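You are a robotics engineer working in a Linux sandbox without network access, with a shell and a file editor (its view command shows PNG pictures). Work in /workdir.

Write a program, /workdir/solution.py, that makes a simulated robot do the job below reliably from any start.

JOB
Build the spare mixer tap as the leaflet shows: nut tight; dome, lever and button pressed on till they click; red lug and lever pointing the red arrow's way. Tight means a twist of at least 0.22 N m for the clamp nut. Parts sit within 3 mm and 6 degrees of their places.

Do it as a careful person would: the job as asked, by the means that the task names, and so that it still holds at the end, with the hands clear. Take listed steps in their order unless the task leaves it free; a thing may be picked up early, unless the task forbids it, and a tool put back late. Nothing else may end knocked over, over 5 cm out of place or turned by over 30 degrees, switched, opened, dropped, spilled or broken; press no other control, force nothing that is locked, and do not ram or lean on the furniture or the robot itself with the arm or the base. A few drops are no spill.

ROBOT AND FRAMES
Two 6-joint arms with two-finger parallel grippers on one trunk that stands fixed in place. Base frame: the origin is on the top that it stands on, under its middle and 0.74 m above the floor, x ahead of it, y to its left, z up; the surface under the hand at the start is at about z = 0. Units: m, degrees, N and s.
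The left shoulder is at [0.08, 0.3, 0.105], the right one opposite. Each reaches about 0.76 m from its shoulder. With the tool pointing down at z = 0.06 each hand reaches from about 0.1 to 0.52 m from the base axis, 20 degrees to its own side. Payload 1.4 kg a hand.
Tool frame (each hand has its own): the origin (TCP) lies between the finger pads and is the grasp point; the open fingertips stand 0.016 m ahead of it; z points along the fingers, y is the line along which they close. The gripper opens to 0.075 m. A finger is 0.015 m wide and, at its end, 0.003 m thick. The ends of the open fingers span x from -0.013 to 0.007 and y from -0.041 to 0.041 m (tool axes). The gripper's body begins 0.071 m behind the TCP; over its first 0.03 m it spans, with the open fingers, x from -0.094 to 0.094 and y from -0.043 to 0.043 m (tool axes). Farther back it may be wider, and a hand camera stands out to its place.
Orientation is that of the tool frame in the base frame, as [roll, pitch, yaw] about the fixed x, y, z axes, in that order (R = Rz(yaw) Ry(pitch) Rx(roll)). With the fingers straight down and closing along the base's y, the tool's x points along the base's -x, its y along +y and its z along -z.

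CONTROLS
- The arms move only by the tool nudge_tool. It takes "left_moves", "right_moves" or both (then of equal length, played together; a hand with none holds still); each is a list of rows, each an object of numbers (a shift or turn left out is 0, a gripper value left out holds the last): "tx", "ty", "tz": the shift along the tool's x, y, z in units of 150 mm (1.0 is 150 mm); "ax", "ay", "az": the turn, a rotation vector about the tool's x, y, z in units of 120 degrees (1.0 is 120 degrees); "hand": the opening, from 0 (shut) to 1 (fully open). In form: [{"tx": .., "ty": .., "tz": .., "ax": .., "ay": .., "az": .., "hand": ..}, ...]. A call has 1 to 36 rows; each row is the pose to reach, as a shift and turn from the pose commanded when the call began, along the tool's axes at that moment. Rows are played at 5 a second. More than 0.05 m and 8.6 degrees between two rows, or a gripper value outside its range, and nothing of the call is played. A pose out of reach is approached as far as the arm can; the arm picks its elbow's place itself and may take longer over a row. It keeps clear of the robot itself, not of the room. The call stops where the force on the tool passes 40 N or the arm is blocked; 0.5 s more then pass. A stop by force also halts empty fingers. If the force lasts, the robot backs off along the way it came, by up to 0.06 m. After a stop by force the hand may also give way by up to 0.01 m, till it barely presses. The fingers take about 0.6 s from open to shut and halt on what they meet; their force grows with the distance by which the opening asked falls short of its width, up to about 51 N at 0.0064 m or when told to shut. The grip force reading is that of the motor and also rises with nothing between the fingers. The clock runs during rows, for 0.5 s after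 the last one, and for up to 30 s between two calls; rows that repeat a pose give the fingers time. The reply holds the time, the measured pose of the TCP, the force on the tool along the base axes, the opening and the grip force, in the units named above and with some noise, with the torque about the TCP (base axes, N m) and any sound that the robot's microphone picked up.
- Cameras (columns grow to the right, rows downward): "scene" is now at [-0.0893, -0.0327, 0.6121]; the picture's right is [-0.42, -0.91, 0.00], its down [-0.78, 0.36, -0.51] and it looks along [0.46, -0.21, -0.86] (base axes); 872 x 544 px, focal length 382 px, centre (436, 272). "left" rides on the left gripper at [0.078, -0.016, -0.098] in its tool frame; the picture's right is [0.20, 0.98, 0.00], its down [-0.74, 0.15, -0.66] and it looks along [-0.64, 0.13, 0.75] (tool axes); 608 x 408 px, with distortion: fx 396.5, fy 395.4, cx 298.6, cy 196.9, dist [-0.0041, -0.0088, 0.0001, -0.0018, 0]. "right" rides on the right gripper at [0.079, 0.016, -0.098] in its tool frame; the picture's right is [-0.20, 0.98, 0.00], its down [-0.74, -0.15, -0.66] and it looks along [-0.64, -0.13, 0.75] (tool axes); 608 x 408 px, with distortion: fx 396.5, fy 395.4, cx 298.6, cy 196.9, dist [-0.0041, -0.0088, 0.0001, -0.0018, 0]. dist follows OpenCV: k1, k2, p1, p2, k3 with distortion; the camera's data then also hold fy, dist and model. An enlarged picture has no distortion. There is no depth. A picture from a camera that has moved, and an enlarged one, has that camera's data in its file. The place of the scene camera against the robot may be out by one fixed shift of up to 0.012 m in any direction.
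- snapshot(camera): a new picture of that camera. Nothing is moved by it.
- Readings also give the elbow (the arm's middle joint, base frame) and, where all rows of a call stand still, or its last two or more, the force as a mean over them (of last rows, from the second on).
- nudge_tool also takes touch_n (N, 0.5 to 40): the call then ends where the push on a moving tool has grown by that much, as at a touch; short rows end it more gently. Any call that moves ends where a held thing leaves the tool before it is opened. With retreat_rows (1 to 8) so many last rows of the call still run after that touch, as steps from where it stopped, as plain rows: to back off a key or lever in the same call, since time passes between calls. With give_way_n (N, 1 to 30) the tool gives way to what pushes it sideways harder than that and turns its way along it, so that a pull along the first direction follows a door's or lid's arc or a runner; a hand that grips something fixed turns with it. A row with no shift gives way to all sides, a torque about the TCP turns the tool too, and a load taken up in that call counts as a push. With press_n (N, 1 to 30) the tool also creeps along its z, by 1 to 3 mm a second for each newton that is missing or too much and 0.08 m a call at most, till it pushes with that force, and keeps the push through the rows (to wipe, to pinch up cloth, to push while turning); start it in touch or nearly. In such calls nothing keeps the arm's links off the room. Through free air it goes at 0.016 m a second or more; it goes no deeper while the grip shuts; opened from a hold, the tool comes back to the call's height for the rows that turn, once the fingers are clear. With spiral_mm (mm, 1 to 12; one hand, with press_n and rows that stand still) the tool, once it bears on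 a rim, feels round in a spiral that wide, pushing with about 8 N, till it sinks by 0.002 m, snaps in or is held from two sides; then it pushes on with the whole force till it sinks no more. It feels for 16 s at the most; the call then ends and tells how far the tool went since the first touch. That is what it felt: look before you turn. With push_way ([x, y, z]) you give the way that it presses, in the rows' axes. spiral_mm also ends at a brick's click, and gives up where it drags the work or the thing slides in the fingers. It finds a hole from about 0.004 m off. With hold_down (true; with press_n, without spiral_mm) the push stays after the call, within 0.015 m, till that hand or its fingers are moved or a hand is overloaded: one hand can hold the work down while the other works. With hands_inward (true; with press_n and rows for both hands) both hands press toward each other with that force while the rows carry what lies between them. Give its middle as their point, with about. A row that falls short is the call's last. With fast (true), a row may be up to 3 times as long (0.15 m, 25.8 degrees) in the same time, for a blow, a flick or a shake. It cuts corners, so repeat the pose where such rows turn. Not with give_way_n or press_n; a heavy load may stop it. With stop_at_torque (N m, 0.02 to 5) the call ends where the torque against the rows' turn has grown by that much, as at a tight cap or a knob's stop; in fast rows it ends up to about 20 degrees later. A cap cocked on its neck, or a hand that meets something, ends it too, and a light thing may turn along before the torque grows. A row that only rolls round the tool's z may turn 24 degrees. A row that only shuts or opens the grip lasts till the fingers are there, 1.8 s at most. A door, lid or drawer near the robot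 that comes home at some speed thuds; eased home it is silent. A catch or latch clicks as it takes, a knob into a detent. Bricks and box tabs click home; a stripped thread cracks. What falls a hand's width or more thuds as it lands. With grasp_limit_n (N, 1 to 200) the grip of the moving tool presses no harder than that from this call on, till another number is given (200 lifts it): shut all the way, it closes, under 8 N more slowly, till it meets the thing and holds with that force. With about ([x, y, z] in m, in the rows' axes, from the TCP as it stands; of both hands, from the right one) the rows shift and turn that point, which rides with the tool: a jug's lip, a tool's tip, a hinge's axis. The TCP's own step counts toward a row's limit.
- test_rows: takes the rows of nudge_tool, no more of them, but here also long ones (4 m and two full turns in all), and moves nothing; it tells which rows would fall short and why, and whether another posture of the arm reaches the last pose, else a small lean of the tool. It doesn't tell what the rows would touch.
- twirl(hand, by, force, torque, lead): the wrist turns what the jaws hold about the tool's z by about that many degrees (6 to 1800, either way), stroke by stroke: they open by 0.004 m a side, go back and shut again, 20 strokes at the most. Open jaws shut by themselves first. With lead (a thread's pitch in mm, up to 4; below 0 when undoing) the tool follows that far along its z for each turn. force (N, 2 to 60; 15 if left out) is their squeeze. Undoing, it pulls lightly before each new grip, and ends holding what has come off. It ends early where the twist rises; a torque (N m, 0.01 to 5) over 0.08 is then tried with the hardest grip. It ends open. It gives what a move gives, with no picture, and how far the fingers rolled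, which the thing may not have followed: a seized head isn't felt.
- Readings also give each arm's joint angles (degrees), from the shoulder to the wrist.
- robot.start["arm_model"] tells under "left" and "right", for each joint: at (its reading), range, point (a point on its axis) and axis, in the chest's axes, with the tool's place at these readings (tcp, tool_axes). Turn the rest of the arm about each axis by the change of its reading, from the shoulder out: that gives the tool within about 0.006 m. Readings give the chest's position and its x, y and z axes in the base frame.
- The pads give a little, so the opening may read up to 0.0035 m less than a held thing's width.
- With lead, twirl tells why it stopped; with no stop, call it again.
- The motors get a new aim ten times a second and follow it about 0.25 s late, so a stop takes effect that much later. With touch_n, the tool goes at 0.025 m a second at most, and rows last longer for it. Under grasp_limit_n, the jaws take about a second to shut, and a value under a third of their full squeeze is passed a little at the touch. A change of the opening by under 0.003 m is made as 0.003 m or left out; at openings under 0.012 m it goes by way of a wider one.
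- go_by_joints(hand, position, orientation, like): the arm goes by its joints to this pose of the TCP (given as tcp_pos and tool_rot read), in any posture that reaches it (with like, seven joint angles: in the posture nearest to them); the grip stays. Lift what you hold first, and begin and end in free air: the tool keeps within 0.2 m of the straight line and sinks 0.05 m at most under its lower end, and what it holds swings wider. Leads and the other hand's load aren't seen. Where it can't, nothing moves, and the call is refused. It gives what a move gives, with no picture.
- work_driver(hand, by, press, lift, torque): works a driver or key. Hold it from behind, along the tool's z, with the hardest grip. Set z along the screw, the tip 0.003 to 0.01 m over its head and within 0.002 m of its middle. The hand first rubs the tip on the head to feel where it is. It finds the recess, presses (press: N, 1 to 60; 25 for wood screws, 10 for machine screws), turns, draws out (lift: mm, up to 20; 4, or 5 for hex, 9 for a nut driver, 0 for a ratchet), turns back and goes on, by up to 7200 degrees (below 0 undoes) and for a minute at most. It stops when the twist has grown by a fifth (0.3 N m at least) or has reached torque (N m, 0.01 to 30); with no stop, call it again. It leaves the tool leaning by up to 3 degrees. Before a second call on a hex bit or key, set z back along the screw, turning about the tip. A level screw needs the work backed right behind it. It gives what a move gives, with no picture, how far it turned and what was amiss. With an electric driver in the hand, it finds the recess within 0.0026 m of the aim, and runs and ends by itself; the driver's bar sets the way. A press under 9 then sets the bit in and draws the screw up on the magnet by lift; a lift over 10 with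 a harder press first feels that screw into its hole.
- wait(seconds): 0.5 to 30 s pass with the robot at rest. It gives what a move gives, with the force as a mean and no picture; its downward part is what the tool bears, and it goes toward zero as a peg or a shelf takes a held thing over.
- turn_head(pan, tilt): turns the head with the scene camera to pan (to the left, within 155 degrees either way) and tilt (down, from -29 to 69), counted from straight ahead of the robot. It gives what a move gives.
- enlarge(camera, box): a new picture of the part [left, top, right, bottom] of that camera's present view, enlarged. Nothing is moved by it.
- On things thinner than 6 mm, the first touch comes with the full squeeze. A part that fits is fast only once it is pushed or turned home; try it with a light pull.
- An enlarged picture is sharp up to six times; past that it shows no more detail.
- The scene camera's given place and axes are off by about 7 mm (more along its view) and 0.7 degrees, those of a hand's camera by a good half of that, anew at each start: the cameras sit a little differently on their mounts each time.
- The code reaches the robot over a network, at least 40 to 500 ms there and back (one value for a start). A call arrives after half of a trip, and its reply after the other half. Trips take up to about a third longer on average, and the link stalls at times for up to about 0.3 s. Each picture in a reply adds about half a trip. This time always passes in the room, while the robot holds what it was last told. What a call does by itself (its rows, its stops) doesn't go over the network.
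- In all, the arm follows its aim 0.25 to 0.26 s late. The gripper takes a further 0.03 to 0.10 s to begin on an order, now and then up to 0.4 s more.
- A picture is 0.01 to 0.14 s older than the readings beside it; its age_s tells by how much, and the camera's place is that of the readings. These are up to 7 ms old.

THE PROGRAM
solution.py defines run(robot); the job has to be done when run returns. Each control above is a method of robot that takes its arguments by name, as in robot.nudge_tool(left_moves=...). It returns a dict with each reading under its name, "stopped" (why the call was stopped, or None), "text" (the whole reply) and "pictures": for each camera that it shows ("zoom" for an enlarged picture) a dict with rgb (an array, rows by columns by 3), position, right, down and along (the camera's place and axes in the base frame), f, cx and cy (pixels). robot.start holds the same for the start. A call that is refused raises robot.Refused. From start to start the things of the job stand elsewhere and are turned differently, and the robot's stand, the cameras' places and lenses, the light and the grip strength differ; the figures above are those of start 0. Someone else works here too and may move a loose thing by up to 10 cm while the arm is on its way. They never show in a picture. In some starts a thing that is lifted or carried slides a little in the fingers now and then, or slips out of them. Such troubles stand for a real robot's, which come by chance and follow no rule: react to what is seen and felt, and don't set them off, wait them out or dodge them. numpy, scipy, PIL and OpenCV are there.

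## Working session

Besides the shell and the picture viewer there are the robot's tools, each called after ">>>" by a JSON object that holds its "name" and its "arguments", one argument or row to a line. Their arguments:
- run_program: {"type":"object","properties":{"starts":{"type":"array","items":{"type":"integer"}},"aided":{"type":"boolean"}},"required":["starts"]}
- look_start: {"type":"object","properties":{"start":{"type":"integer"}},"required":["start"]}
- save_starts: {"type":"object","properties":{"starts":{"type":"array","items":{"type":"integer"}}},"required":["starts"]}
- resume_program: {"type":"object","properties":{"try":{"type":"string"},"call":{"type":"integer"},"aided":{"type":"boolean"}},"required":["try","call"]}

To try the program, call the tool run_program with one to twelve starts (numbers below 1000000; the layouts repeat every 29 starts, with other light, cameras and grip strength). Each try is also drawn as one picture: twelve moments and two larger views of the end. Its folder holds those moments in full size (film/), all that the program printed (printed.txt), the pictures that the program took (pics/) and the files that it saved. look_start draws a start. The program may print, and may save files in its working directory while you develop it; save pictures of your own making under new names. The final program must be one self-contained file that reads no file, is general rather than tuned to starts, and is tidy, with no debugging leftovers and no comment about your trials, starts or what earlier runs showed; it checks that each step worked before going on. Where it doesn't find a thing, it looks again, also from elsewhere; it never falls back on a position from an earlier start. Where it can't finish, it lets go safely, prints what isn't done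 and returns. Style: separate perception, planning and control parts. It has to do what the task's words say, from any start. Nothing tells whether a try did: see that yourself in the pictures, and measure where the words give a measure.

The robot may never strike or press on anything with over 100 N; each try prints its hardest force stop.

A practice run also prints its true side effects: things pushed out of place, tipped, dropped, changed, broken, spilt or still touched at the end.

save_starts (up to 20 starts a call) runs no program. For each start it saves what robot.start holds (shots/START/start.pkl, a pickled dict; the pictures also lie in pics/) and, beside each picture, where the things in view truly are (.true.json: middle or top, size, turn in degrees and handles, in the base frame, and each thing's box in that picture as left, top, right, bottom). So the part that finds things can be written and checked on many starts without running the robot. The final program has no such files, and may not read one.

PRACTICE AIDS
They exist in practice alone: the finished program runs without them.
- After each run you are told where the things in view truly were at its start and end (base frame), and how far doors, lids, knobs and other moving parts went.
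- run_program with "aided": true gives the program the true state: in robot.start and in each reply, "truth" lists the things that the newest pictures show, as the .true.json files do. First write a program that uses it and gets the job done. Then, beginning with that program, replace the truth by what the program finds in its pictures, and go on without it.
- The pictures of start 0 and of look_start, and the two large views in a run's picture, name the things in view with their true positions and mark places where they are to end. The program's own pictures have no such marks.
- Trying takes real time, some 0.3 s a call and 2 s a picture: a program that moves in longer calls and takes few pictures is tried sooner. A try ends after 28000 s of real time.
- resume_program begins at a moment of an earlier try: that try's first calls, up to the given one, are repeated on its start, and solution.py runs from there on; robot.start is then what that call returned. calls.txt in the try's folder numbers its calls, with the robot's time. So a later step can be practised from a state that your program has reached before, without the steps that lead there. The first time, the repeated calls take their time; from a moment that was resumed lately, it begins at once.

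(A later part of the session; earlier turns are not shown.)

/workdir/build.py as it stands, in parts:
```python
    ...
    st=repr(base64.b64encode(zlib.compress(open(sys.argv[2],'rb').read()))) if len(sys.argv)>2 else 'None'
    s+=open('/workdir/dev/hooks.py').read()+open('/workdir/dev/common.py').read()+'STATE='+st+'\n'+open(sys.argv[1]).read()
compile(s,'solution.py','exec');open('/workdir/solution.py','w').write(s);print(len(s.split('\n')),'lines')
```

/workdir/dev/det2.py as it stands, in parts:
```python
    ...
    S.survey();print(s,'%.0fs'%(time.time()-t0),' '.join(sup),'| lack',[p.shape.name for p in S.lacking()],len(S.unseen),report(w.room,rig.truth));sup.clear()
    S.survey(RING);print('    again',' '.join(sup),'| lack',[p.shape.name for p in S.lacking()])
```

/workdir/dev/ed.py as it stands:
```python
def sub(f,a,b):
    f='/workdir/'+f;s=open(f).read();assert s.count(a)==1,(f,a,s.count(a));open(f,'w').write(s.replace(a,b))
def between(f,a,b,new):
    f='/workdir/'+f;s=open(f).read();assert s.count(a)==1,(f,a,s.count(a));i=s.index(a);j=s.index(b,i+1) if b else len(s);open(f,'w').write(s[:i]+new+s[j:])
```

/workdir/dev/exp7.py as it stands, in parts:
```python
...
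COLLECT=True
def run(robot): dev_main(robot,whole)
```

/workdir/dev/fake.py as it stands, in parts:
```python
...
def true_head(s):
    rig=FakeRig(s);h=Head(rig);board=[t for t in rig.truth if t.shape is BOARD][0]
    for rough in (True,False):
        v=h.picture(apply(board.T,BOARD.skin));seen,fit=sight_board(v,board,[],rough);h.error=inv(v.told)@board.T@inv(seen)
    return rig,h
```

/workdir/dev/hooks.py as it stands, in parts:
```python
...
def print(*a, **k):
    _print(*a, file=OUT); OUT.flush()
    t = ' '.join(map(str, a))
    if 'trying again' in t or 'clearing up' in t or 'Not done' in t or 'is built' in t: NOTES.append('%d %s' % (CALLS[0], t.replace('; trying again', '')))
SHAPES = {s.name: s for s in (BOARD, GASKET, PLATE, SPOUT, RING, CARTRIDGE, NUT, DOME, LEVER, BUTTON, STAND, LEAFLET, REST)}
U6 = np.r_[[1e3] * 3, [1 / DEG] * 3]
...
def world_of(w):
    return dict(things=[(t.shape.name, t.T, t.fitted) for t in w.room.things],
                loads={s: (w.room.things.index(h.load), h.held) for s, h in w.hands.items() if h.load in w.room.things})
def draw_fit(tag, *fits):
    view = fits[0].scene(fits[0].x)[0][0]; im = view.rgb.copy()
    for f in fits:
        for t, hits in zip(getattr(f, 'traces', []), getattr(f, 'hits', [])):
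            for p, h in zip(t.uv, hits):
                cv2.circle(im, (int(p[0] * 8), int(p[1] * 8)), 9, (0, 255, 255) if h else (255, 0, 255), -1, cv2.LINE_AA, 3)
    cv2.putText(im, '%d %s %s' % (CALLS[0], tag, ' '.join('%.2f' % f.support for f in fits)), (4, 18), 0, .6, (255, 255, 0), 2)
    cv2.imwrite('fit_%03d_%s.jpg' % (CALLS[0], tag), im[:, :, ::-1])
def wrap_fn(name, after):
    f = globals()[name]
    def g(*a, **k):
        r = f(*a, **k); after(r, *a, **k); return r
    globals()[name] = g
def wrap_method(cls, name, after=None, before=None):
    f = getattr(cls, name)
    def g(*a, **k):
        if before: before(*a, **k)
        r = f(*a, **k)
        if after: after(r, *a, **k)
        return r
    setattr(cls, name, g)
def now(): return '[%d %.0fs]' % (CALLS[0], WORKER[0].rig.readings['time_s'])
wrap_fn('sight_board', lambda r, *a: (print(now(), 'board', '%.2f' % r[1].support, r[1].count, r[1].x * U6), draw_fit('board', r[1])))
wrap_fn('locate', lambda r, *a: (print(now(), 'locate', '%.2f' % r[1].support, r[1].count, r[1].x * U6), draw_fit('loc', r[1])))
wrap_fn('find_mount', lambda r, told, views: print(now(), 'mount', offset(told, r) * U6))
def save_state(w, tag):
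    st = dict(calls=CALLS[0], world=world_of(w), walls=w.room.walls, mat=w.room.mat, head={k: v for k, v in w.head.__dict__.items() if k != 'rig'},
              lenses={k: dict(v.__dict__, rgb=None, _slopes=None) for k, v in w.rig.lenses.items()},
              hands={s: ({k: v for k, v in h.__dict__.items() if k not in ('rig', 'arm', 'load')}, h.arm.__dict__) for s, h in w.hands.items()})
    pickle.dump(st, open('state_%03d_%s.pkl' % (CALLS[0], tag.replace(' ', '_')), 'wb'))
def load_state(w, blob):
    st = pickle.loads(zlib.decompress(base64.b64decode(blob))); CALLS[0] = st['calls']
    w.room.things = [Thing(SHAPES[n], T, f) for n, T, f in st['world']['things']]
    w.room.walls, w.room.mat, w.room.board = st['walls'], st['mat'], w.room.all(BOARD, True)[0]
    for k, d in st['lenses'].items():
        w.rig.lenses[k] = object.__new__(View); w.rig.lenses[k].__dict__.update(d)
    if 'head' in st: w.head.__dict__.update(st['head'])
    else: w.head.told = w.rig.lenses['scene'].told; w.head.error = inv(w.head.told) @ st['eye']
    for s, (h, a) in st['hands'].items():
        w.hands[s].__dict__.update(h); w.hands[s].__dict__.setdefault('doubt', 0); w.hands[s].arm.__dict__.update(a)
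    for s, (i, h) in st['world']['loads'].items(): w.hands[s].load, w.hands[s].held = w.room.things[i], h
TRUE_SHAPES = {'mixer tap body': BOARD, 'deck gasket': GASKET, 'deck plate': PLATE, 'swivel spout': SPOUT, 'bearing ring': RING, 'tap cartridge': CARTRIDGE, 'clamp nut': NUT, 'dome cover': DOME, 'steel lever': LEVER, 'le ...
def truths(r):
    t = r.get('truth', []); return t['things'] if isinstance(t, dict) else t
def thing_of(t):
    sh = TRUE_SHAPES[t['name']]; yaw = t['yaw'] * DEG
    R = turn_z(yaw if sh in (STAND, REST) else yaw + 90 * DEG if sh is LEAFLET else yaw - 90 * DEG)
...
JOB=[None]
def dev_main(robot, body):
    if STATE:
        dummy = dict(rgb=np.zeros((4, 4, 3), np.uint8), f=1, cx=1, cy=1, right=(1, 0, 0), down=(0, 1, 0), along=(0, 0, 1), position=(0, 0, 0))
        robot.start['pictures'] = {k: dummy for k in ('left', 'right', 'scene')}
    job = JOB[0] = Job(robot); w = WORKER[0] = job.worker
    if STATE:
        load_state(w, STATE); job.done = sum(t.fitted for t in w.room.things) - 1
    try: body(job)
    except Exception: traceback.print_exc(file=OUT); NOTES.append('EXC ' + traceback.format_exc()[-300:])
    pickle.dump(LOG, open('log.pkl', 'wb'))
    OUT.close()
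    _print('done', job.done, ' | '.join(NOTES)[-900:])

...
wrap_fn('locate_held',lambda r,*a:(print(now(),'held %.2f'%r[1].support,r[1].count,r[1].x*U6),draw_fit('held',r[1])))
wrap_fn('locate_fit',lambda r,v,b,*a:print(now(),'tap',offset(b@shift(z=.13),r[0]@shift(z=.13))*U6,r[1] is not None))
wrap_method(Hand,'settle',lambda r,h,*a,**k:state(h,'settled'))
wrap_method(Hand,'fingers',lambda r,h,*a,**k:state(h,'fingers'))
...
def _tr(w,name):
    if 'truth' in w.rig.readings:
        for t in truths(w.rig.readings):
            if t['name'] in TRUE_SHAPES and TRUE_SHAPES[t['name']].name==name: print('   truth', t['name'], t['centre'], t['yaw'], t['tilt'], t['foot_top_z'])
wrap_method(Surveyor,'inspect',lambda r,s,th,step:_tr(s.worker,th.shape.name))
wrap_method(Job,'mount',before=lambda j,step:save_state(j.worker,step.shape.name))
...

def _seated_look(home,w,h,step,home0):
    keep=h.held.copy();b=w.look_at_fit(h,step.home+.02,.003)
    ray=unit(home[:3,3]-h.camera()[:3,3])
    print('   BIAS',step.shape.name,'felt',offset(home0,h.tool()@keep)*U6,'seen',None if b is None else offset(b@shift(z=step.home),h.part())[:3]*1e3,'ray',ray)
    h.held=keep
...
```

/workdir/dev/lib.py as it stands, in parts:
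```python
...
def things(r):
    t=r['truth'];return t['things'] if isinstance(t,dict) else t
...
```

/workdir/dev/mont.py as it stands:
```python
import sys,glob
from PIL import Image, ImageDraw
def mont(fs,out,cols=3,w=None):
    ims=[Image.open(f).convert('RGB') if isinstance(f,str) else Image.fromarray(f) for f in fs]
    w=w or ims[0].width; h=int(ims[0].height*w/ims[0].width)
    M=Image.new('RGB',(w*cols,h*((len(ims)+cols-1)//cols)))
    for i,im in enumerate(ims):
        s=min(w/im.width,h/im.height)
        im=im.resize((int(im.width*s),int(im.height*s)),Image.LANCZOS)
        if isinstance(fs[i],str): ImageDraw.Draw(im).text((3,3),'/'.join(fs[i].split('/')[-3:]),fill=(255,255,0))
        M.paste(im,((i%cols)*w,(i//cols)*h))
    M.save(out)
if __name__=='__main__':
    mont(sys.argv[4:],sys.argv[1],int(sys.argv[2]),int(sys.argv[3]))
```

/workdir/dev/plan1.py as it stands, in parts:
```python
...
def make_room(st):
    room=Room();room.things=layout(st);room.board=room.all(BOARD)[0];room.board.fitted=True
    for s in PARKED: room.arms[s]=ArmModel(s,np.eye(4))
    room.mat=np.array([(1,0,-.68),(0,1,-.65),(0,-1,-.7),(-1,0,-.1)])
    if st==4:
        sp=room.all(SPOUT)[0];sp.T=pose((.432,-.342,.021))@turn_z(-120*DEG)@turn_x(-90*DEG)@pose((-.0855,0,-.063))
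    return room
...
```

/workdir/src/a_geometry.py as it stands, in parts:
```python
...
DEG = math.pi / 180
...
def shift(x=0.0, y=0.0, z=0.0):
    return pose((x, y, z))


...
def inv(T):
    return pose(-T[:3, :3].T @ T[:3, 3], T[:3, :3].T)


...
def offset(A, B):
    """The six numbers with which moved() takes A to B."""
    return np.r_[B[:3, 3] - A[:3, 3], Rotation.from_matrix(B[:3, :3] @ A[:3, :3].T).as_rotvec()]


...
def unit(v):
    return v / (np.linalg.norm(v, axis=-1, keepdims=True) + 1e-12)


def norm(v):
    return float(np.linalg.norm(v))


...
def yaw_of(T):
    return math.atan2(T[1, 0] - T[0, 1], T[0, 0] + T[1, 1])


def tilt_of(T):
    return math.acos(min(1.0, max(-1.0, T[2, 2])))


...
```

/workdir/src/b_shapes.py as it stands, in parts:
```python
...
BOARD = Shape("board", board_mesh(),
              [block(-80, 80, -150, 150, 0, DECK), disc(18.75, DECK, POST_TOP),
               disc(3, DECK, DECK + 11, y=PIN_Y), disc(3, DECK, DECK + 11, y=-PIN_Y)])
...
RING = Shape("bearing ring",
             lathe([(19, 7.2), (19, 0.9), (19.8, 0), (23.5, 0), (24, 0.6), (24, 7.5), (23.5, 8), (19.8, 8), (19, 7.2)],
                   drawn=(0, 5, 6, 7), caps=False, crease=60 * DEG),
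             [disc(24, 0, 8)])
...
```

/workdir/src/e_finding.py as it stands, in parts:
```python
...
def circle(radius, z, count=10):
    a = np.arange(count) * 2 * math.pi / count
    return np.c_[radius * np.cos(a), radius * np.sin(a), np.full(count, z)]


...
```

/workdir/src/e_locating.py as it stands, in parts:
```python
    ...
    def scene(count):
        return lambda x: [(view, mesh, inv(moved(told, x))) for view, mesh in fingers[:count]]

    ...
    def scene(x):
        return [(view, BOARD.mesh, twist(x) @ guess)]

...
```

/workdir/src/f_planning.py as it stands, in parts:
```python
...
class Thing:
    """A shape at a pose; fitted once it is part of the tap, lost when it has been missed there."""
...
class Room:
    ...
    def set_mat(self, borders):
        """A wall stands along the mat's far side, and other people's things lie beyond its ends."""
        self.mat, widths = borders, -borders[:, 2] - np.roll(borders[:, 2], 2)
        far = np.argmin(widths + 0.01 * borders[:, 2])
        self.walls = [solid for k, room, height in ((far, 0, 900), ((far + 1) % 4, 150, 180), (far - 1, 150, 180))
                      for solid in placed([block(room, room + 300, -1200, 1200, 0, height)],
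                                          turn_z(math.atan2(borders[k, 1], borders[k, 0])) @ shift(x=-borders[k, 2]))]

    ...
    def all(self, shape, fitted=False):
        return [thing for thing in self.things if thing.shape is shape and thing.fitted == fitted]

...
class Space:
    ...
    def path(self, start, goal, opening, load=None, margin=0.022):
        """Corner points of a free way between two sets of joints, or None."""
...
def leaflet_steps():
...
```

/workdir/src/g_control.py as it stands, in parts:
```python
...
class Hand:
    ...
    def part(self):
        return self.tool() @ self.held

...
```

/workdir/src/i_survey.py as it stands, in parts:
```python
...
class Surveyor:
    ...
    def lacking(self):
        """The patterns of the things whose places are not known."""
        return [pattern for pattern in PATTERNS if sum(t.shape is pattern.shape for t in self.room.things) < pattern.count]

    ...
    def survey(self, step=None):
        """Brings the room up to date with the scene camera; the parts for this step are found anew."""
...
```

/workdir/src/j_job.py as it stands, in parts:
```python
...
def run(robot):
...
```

```bash
cd /workdir; python - <<'E'
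import sys;sys.path.insert(0,'dev')
from ed import *
f='dev/hooks.py'
between(f,"    if 'trying again' in t","SHAPES =","""    if t.startswith(('Trying again', 'While', 'Stopped', 'The tap is')): NOTES.append('%d %s' % (CALLS[0], t.replace('Trying again, as the ', '').replace('Trying again, as ', '')))
""")
E
sed -n 5,16p dev/hooks.py; cat dev/ed.py; sed -n 80,141p dev/lib.py; sed -n 228,265p src/e_finding.py
```

```text
np.set_printoptions(precision=2, suppress=True, linewidth=200)
LOG = []; CALLS = [0]; NOTES = []
OUT = open('out.txt', 'w'); _print = print
def print(*a, **k):
    _print(*a, file=OUT); OUT.flush()
    t = ' '.join(map(str, a))
    if t.startswith(('Trying again', 'While', 'Stopped', 'The tap is')): NOTES.append('%d %s' % (CALLS[0], t.replace('Trying again, as the ', '').replace('Trying again, as ', '')))
SHAPES = {s.name: s for s in (BOARD, GASKET, PLATE, SPOUT, RING, CARTRIDGE, NUT, DOME, LEVER, BUTTON, STAND, LEAFLET, REST)}
U6 = np.r_[[1e3] * 3, [1 / DEG] * 3]
_call = Rig.call
def _logged(self, name, **a):
    r = _call(self, name, **a); CALLS[0] += 1
def sub(f,a,b):
    f='/workdir/'+f;s=open(f).read();assert s.count(a)==1,(f,a,s.count(a));open(f,'w').write(s.replace(a,b))
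def between(f,a,b,new):
    f='/workdir/'+f;s=open(f).read();assert s.count(a)==1,(f,a,s.count(a));i=s.index(a);j=s.index(b,i+1) if b else len(s);open(f,'w').write(s[:i]+new+s[j:])
    elif sh is LEAFLET: R=turn_z(yaw+90*DEG)
    else: R=turn_z(yaw-90*DEG)
    mid=sh.middle
    if sh is SPOUT:
        mid=np.array([.0855,0,.063]);R=R@(turn_y(t['tilt']*DEG) if t['tilt']<60 else turn_x(90*DEG))
    T=pose(t['centre'])@R@pose(-mid)
    if sh is not SPOUT and t['tilt']<3: T[2,3]=t['foot_top_z'][0]
    return Thing(sh,T)
def layout(st):
    out=[]
    for c in('scene','left','right'):
        for t in json.load(open(f'/workdir/shots/{st}/pics/000_{c}.true.json'))['things']:
            if t['name'] in TRUE_SHAPES and abs(t['centre'][1])<.8 and not any(o['name']==t['name'] and o['centre']==t['centre'] for o in out): out.append(t)
    return [thing_of(t) for t in out]
U6=np.r_[[1e3]*3,[1/DEG]*3]
SHAPES={s.name:s for s in TRUE_SHAPES.values()}
def log(run):
    L=pickle.load(open(sorted(glob.glob(f'/workdir/runs/{run}*'))[0]+'/log.pkl','rb'));return L
def view_of(e):
    p=dict(e['pic']);p['rgb']=cv2.imdecode(p['rgb'],1);v=View(p)
    if 'C' in e:v.T=e['C']
    return v
def track(L,side,start):
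    """per nudge: commanded joints of all rows, measured joints after"""
    aim=tool_of(start,side);out=[];B=inv(ARM_BASES[side])
    for e in L:
        rows=e['args'].get(side+'_moves')
        if e['name']!='nudge_tool' or not rows:continue
        P=[aim@twist(np.array([r[k] for k in ROW_KEYS])*ROW_UNITS) for r in rows]
        m=tool_of(e['r'],side);out.append((e['n'],inverse(B@np.array([aim]+P),True),inverse(B@m,True),e))
        aim=m if e['r']['stopped'] else P[-1]
    return out
def scatter(sets,out,cols=3,size=420):
    ims=[]
    for title,x,y,xr,yr in sets:
        im=np.full((size*2//3,size,3),255,np.uint8);H,W=im.shape[:2]
        fx=lambda v:int((v-xr[0])/(xr[1]-xr[0])*W);fy=lambda v:int(H-(v-yr[0])/(yr[1]-yr[0])*H)
        for g in np.linspace(*xr,9):cv2.line(im,(fx(g),0),(fx(g),H),(225,225,225));cv2.putText(im,'%.2g'%g,(fx(g),H-3),0,.35,(0,0,0))
        for g in np.linspace(*yr,9):cv2.line(im,(0,fy(g)),(W,fy(g)),(225,225,225));cv2.putText(im,'%.2g'%g,(2,fy(g)),0,.35,(0,0,0))
        for a,b in zip(x,y):cv2.circle(im,(fx(np.clip(a,*xr)),fy(np.clip(b,*yr))),2,(200,0,0),-1)
        cv2.putText(im,title,(40,15),0,.5,(0,0,200));ims.append(im)
    mont(ims,out,cols,size)
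def jr(r,side):
    a=np.array(r[side+'_joint angles']);s=-1 if side=='left' else 1
    return np.array([s*a[0],a[1],a[3]-90,a[4],s*(90-a[5]),s*a[6]])*DEG
def items_from(run,name,ns,mesh,reach=.012,tilt=.006,yaw=.03):
    L=log(run);out=[]
    for n in ns:
        e=L[[x['n'] for x in L].index(n)];v=view_of(e);W=e['world'];fing=(fingers_at(e['opening']),inv(e['mount']))
        ld=W['loads'].get(e['side'])
        if ld and W['things'][ld[0]][0]==name:T=e['C']@inv(e['mount'])@ld[1];tl=.08
        else:T=min([t[1] for t in W['things'] if t[0]==name],key=lambda T:norm(T[:3,3]-apply(e['C']@inv(e['mount']),[0,0,.05])));tl=tilt
        T,f=locate(v,mesh,T,[reach/2]*3+[tl,tl,yaw],[fing],reach)
        out.append(dict(view=v,T=inv(v.T)@T,blockers=[fing],T0=T,n=n,e=e))
    return out
def room_of(path):
    st=pickle.load(open(glob.glob('/workdir/runs/'+path)[0],'rb'));room=Room()
    room.things=[Thing(SHAPES[n],T,f) for n,T,f in st['world']['things']];room.walls,room.mat,room.board=st['walls'],st['mat'],room.all(BOARD,True)[0]
    for s,(h,a) in st['hands'].items():
        room.arms[s]=object.__new__(ArmModel);room.arms[s].__dict__.update(a)
    return room,st
def start_of(n): return pickle.load(open(f'/workdir/shots/{n}/start.pkl','rb'))
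                    poses.append(shift(*TABLE_CORNER + (column * CELL, row * CELL))
                                 @ centred(turn_z(pattern.yaws[yaw[row, column]]) @ form_[0]))
            yield poses, scores.max()
            scores[:, near] = 0


def best_front(view, pattern, poses, spread, blockers, reach):
    """Fits a thing from each of these poses, turned to each of its fronts; gives the best pose and its fit."""
    found, mesh = [], pattern.shape.mesh
    for T in poses:
        for front in pattern.fronts:
            T_fit, fit = locate(view, mesh, T @ front, spread, blockers, reach, pattern.turns)
            red = 0 if pattern.mark is None else redness(view, mesh, T_fit, pattern.mark)
            found.append((fit.count * fit.support * 1.3 ** red, T_fit, fit))
    return max(found, key=lambda entry: entry[0])[1:]


def identify(view, pattern, poses, blockers, supports):
    """The best of these poses for a thing after fitting it to the edges of a close view, and the fit."""
    shape = pattern.shape
    reach, tilt = min(0.02, 0.006 + shape.radius / 12), 0.12 if shape is SPOUT else 0.015
    spread = [reach, reach, 0.008, tilt, tilt, 1e-4 if pattern.round else 0.01 / shape.radius]
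    T, fit = best_front(view, pattern, poses, spread, blockers, reach)
    ray = unit(apply(T, shape.middle) - view.T[:3, 3])
    if shape is SPOUT:
        for _ in range(4):
            points = apply(T, shape.mesh.vertices)
            T = pose(ray * min(points[:, 2].min(), distance(supports, points).min()) / -ray[2]) @ T
        return T, fit
    levels = [pose(T[:3, 3] + ray * (form_[0][2, 3] - T[2, 3]) / ray[2]) @ turn_z(yaw_of(T)) for form_ in pattern.forms]
    return next((T for T in levels if distance(supports, apply(T, shape.skin)).min() < 0.008), levels[-1]), fit


def mat_borders(points):
    """The rectangle round points of the mat, as four (outward x, outward y, minus distance from the origin)."""
    corners = cv2.boxPoints(cv2.minAreaRect(points.astype(np.float32))).astype(float)
    outward = unit((corners + np.roll(corners, 1, axis=0)) / 2 - corners.mean(0))
    return np.c_[outward, -(outward * corners).sum(1)]
```

```bash
cd /workdir; python - <<'E'
import sys;sys.path.insert(0,'dev')
from ed import *
f='dev/hooks.py'
between(f,"wrap_fn('locate', ","wrap_fn('find_mount'","""wrap_fn('best_front', lambda r, v, p, *a: (print(now(), 'front', p.shape.name, '%.2f' % r[1].support, r[1].count, r[0][:3, 3] * 1e3, '%.0f %.0f' % (yaw_of(r[0]) / DEG, tilt_of(r[0]) / DEG), r[1].x * U6), draw_fit('front', r[1])))
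""")
between(f,"def save_state","TRUE_SHAPES =","""def save_state(w, tag):
    sv = JOB[0].surveyor
    st = dict(calls=CALLS[0], world=world_of(w), lost=[t.lost for t in w.room.things], room={k: v for k, v in w.room.__dict__.items() if k not in ('things', 'board', 'arms')},
              walls=w.room.walls, mat=w.room.mat, head={k: v for k, v in w.head.__dict__.items() if k != 'rig'}, done=JOB[0].done,
              surveyor=dict(mat_points=sv.mat_points, unseen=sv.unseen),
              lenses={k: dict(v.__dict__, rgb=None, _slopes=None) for k, v in w.rig.lenses.items()},
              hands={s: ({k: v for k, v in h.__dict__.items() if k not in ('rig', 'arm', 'load')}, h.arm.__dict__) for s, h in w.hands.items()})
    pickle.dump(st, open('state_%03d_%s.pkl' % (CALLS[0], tag.replace(' ', '_')), 'wb'))
def load_state(w, blob):
    st = pickle.loads(zlib.decompress(base64.b64decode(blob))); CALLS[0] = st['calls']
    w.room.things = [Thing(SHAPES[n], T, f) for n, T, f in st['world']['things']]
    for t, l in zip(w.room.things, st['lost']): t.lost = l
    w.room.__dict__.update(st['room']); w.room.board = w.room.all(BOARD, True)[0]
    JOB[0].surveyor.__dict__.update(st['surveyor']); JOB[0].done = st['done']
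    for k, d in st['lenses'].items():
        w.rig.lenses[k] = object.__new__(View); w.rig.lenses[k].__dict__.update(d)
    w.head.__dict__.update(st['head'])
    for s, (h, a) in st['hands'].items():
        w.hands[s].__dict__.update(h); w.hands[s].arm.__dict__.update(a)
    for s, (i, h) in st['world']['loads'].items(): w.hands[s].load, w.hands[s].held = w.room.things[i], h
""")
sub(f,"        load_state(w, STATE); job.done = sum(t.fitted for t in w.room.things) - 1\n","        load_state(w, STATE)\n")
sub(f,"""wrap_fn('locate_fit',lambda r,v,b,*a:print(now(),'tap',offset(b@shift(z=.13),r[0]@shift(z=.13))*U6,r[1] is not None))
""","""wrap_fn('locate_fit',lambda r,v,b,*a:print(now(),'tap',len(v),offset(b@shift(z=.13),r[0]@shift(z=.13))*U6,r[1] is not None))
wrap_fn('locate_tap',lambda r,v,*a:print(now(),'  tapfit %.2f'%r[1].support,r[1].count,r[1].x*U6))
def _tri(r,sights,shape,held):
    ray=unit(held[:3,3]-inv(sights[0].tool)[:3,3]);d=r[0][:3,3]-held[:3,3]
    print(now(),'TRI',shape.name,np.round(r[1].supports,2),r[1].count,r[1].x*U6,'depth %.2f of %.0f'%(d@ray*1e3,norm(held[:3,3]-inv(sights[0].tool)[:3,3])*1e3))
    ims=[]
    for k,(view,_,_) in enumerate(r[1].scene(r[1].x)):
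        im=view.rgb.copy()
        for p,h in zip(r[1].traces[k].uv,r[1].hits[k]):cv2.circle(im,(int(p[0]*8),int(p[1]*8)),9,(0,255,255) if h else (255,0,255),-1,cv2.LINE_AA,3)
        ims.append(cv2.resize(im,(608,408)))
    cv2.imwrite('fit_%03d_tri.jpg'%CALLS[0],np.hstack(ims)[:,:,::-1])
wrap_fn('triangulate',_tri)
wrap_fn('witness_view',lambda r,*a:print(now(),'witness',None if r is None else r/DEG))
def _surveyed(r,s,*a):
    print('== survey',now(),'lack',[p.shape.name for p in s.lacking()],len(s.unseen))
wrap_method(Surveyor,'survey',_surveyed)
wrap_method(Surveyor,'search_by_hand',_surveyed)
wrap_method(Surveyor,'forget',lambda r,s,t:print('   forget',t.shape.name,t.T[:3,3]*1e3))
""")
sub(f,"lambda r,s,th,step:_tr(","lambda r,s,th,step,*a:_tr(")
between(f,"def _seated_look",None,"""def _seated(home,w,h,step,home0):
    print('   BIAS',step.shape.name,'felt',offset(home0,h.part())*U6)
wrap_method(Worker,'slide_on',_seated)
""")
open('dev/exp8.py','w').write("def run(robot): dev_main(robot,whole)\n")
sub('dev/fake.py',"h.error=inv(v.told)@board.T@inv(seen)","h.errors[h.angles]=inv(v.told)@board.T@inv(seen)")
sub('dev/det2.py',"S.survey(RING)","S.survey(leaflet_steps()[2])")
sub('dev/plan1.py',"room.mat=np.array([(1,0,-.68),(0,1,-.65),(0,-1,-.7),(-1,0,-.1)])","room.set_mat(np.array([(1,0,-.68),(0,1,-.55),(-1,0,-.14),(0,-1,-.7)],float))")
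E
sed -n 1,125p src/f_planning.py; sed -n 100,183p src/c_vision.py
```

```text
# ======================================================================================
# PLANNING: the room and the free paths through it
# ======================================================================================

FAR = 0.05
ROBOT_SOLIDS = [disc(58, 0, 70), disc(30, 0, 700)]
ARM_FOOT = [disc(55, -105, 40), block(-38, 38, -102, 102, -105, -95)]
# The robot's controller, which goes by its readings, keeps its hands out of the first and its links out of the second.
BARRED = ([solid for base in ARM_BASES.values() for solid in placed([disc(67, -105, 50)], base)], [disc(42, 0, 700)])
SCENE_EYE = np.array([-0.09, -0.02, 0.61])
FOLDED = np.array([0, -30, 15, 70, 0, 0]) * DEG
PARKED = {"left": np.array([20, -40, 14, 15, 0, 0]) * DEG, "right": np.array([-20, -40, 14, 15, 0, 0]) * DEG}
FINGERTIP_BALLS = np.r_[(BALL_FINGER != 0) & (HAND_BALLS[:, 2] > -0.01), np.zeros(len(LINK_BALLS), bool)]


def other_side(side):
    return "left" if side == "right" else "right"


def distance(solids, points, radii=0.0):
    """Gap between each ball and the nearest solid, FAR at the most."""
    flat = points.reshape(-1, 3).astype(np.float32)
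    reach = FAR + np.max(radii)
    gaps = np.full(len(flat), reach, np.float32)
    if not len(flat):
        return gaps.reshape(points.shape[:-1])
    columns, low, high = flat.T.copy(), flat.min(0), flat.max(0)
    for T, half, rounding in solids:
        middle, size = T[:3, 3], np.abs(T[:3, :3]) @ half + reach
        if (middle + size < low).any() or (middle - size > high).any():
            continue
        near = np.flatnonzero(np.abs(columns[2] - middle[2]) < size[2])
        for axis in (1, 0):
            near = near[np.abs(columns[axis, near] - middle[axis]) < size[axis]]
        x, y, z = (np.abs((flat[near] - middle) @ T[:3, :3]) - (half - (rounding, rounding, 0))).T
        side = np.hypot(np.maximum(x, 0), np.maximum(y, 0)) + np.minimum(np.maximum(x, y), 0) - rounding
        gap = np.hypot(np.maximum(side, 0), np.maximum(z, 0)) + np.minimum(np.maximum(side, z), 0)
        gaps[near] = np.minimum(gaps[near], gap)
    return np.minimum(gaps.reshape(points.shape[:-1]) - radii, FAR)


class Thing:
    """A shape at a pose; fitted once it is part of the tap, lost when it has been missed there."""

    def __init__(self, shape, T, fitted=False):
        self.shape, self.T, self.fitted, self.lost = shape, T, fitted, False

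    def solids(self):
        return placed(self.shape.solids, self.T)

    def middle(self):
        return apply(self.T, self.shape.middle)


class Room:
    """What is known to stand on the table, the mat's borders and what lies beyond them, and the arms."""

    def __init__(self):
        self.things, self.walls, self.arms = [], [], {}
        self.board = self.mat = None

    def set_mat(self, borders):
        """A wall stands along the mat's far side, and other people's things lie beyond its ends."""
        self.mat, widths = borders, -borders[:, 2] - np.roll(borders[:, 2], 2)
        far = np.argmin(widths + 0.01 * borders[:, 2])
        self.walls = [solid for k, room, height in ((far, 0, 900), ((far + 1) % 4, 150, 180), (far - 1, 150, 180))
                      for solid in placed([block(room, room + 300, -1200, 1200, 0, height)],
                                          turn_z(math.atan2(borders[k, 1], borders[k, 0])) @ shift(x=-borders[k, 2]))]

    def mat_cells(self):
        """Points all over the mat that are within reach and not under a thing."""
        cells = lattice(np.arange(-0.1, 0.8, 0.025), np.arange(-0.9, 0.9, 0.025), 0.006)
        reach = np.min([np.linalg.norm(cells - arm.base[:3, 3], axis=1) for arm in self.arms.values()], axis=0)
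        return cells[(cells[:, :2] @ self.mat[:, :2].T + self.mat[:, 2] < -0.02).all(1) & (reach < 0.66)
                     & (distance(self.solids() + self.arm_feet(), cells) > 0.008)]

    def arm_feet(self):
        return [solid for arm in self.arms.values() for solid in placed(ARM_FOOT, arm.base)]

    def all(self, shape, fitted=False):
        return [thing for thing in self.things if thing.shape is shape and thing.fitted == fitted]

    def solids(self, without=(), fitted=True):
        return ROBOT_SOLIDS + self.walls + [solid for thing in self.things if thing not in without
                                            and (fitted or not thing.fitted) for solid in thing.solids()]

    def arm_solids(self, side, q):
        chosen = np.r_[0, np.flatnonzero(BALL_FINGER < 0)[0], np.flatnonzero(BALL_RADII > 0.02)]
        balls = zip(self.arms[side].balls(q, FULL_OPENING)[chosen], np.maximum(BALL_RADII[chosen], 0.04))
        return [(pose(centre), np.full(3, r), r) for centre, r in balls] + placed(ARM_FOOT, self.arms[side].base)

    def space(self, side, without=(), other=None):
        """The free space of one arm, with the other one parked or at the given joints."""
        idle = other_side(side)
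        others = self.arm_solids(idle, PARKED[idle] if other is None else other)
        return Space(self.arms[side], self.solids(without) + others, self.solids(without, fitted=False) + others)

    def tap_mesh(self, without=()):
        """The board with all that is fitted on it, in the board's frame."""
        return sum((thing.shape.mesh.at(inv(self.board.T) @ thing.T) for thing in self.things
                    if thing.fitted and thing is not self.board and thing not in without), BOARD.mesh)

    def move_board(self, T):
        change = T @ inv(self.board.T)
        for thing in self.things:
            if thing.fitted:
                thing.T = change @ thing.T

    def on_tap(self, T):
        return norm(T[:2, 3] - self.board.T[:2, 3]) < 0.012 and T[2, 3] > 0.03 and tilt_of(T) < 25 * DEG

    def lift(self, thing):
        """How far a thing has to be raised straight up before it is free."""
        if self.on_tap(thing.T):
            top = max(other.T[2, 3] + other.shape.top for other in self.things
                      if other.fitted and other.shape is not SPOUT)
            return max(0.01, top + 0.008 - thing.T[2, 3])
        return 0.055 if thing.shape is SPOUT and tilt_of(thing.T) < 8 * DEG else 0.025


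class Space:
    """Collision tests for one arm."""



class Fit:
    """Adjusts parameters until the outlines of meshes lie on the edges in pictures.

    scene(x) gives (view, mesh, pose in the camera's frame) for each thing to be matched; spread is how far
    each parameter is expected to lie from zero; blockers are (mesh, pose) that only hide things, by view if
    there are several.
    """

    def __init__(self, scene, spread, blockers=(), start=None):
        self.scene, self.spread, self.blockers = scene, np.array(spread, float), blockers
        self.x = np.zeros(len(spread)) if start is None else np.array(start, float)
        self.information = np.diag(self.spread ** -2)
        self.support, self.supports, self.count = 0.0, [], 0

    def _linearise(self):
        things = self.scene(self.x)
        traces = [Trace(view, mesh, T, self.blockers[view] if isinstance(self.blockers, dict) else self.blockers)
                  for view, mesh, T in things]
        columns = []
        for step in np.eye(len(self.x)) * 1e-5:
            columns.append(np.vstack([view.pixels(apply(T, trace.points(mesh))) - trace.uv
                                      for (view, mesh, T), trace in zip(self.scene(self.x + step), traces)]) / 1e-5)
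        return things, traces, np.stack(columns, -1)

    def slide(self, reach):
        """Finds the shift in the (one) picture that best lays the outlines on its edges, and takes it up."""
        things, traces, motion = self._linearise()
        if len(motion) < 12:
            return self
        gx, gy, grain = things[0][0].slopes()
        scale = max(1, int(reach / 22))
        size = np.sqrt((gx ** 2 + gy ** 2).sum(2))
        weight = 1 / (size + 5 * grain) ** 2
        field = np.dstack([((gx ** 2 - gy ** 2).sum(2)) * weight, 2 * (gx * gy).sum(2) * weight])
        field = cv2.GaussianBlur(field, (0, 0), 0.8 + 0.7 * scale)[::scale, ::scale]
        r = int(reach / scale) + 1
        field = np.pad(field, ((r, r + 1), (r, r + 1), (0, 0)))
        uv = np.round(np.vstack([t.uv for t in traces]) / scale).astype(int)
        nx, ny = np.vstack([t.normals for t in traces]).T
        score = np.zeros((2 * r + 1, 2 * r + 1), np.float32)
        for (u, v), way in zip(uv, np.c_[nx * nx - ny * ny, 2 * nx * ny].astype(np.float32)):
            score += field[v:v + 2 * r + 1, u:u + 2 * r + 1] @ way
        rows, cols = np.mgrid[-r:r + 1, -r:r + 1]
        best = np.unravel_index(np.argmax(score * (1 - 0.15 * (rows ** 2 + cols ** 2) / r ** 2)), score.shape)
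        J = motion.reshape(-1, len(self.x))
        wanted = np.tile([cols[best] * scale, rows[best] * scale], len(uv))
        self.x += np.linalg.solve(J.T @ J / len(J) + np.diag(self.spread ** -2), J.T @ wanted / len(J))
        return self

    def settle(self, reach=6.0, finest=0.7):
        """Draws the outlines onto the nearest edges, first loosely and then tightly."""
        prior = np.diag(self.spread ** -2)
        width = reach / 2
        while True:
            things, traces, motion = self._linearise()
            if len(motion) < 12:
                self.support, self.supports, self.count = 0.0, [0.0] * len(things), 0
                return self
            J = np.einsum("nk,nkp->np", np.vstack([t.normals for t in traces]), motion)
            found = [view.edges_across(t.uv, t.normals, int(3 * width + 2)) for (view, _, _), t in zip(things, traces)
                     if len(t.uv)]
            offsets, strength = (np.vstack(f) for f in zip(*found))
            step = np.zeros(len(self.x))
            for sigma in np.maximum(width * np.array([1, 1, 0.85, 0.7, 0.6, 0.5]), finest):
                miss = offsets - (J @ step)[:, None]
                odds = strength * np.exp(-0.5 * (miss / sigma) ** 2)
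                trust = odds / (odds.sum(1, keepdims=True) + 0.12)
                weight = trust.sum(1) / (sigma ** 2 * 12)
                self.information = J.T @ (J * weight[:, None]) + prior
                pull = J.T @ ((trust * miss).sum(1) / (sigma ** 2 * 12)) - prior @ (self.x + step)
                step += np.linalg.solve(self.information, pull)
            self.x += step
            if width <= 1.5 * finest:
                break
            width *= 0.55
        miss = np.abs(offsets - (J @ step)[:, None])
        hit = ((miss < 1.8 * finest) & (strength > 0.2)).any(1)
        parts = np.split(hit, np.cumsum([len(t.uv) for t in traces])[:-1])
        self.support, self.count = float(hit.mean()), int(hit.sum())
        self.supports = [float(p.mean()) if len(p) else 0.0 for p in parts]
        self.traces, self.hits = traces, parts
        return self
```

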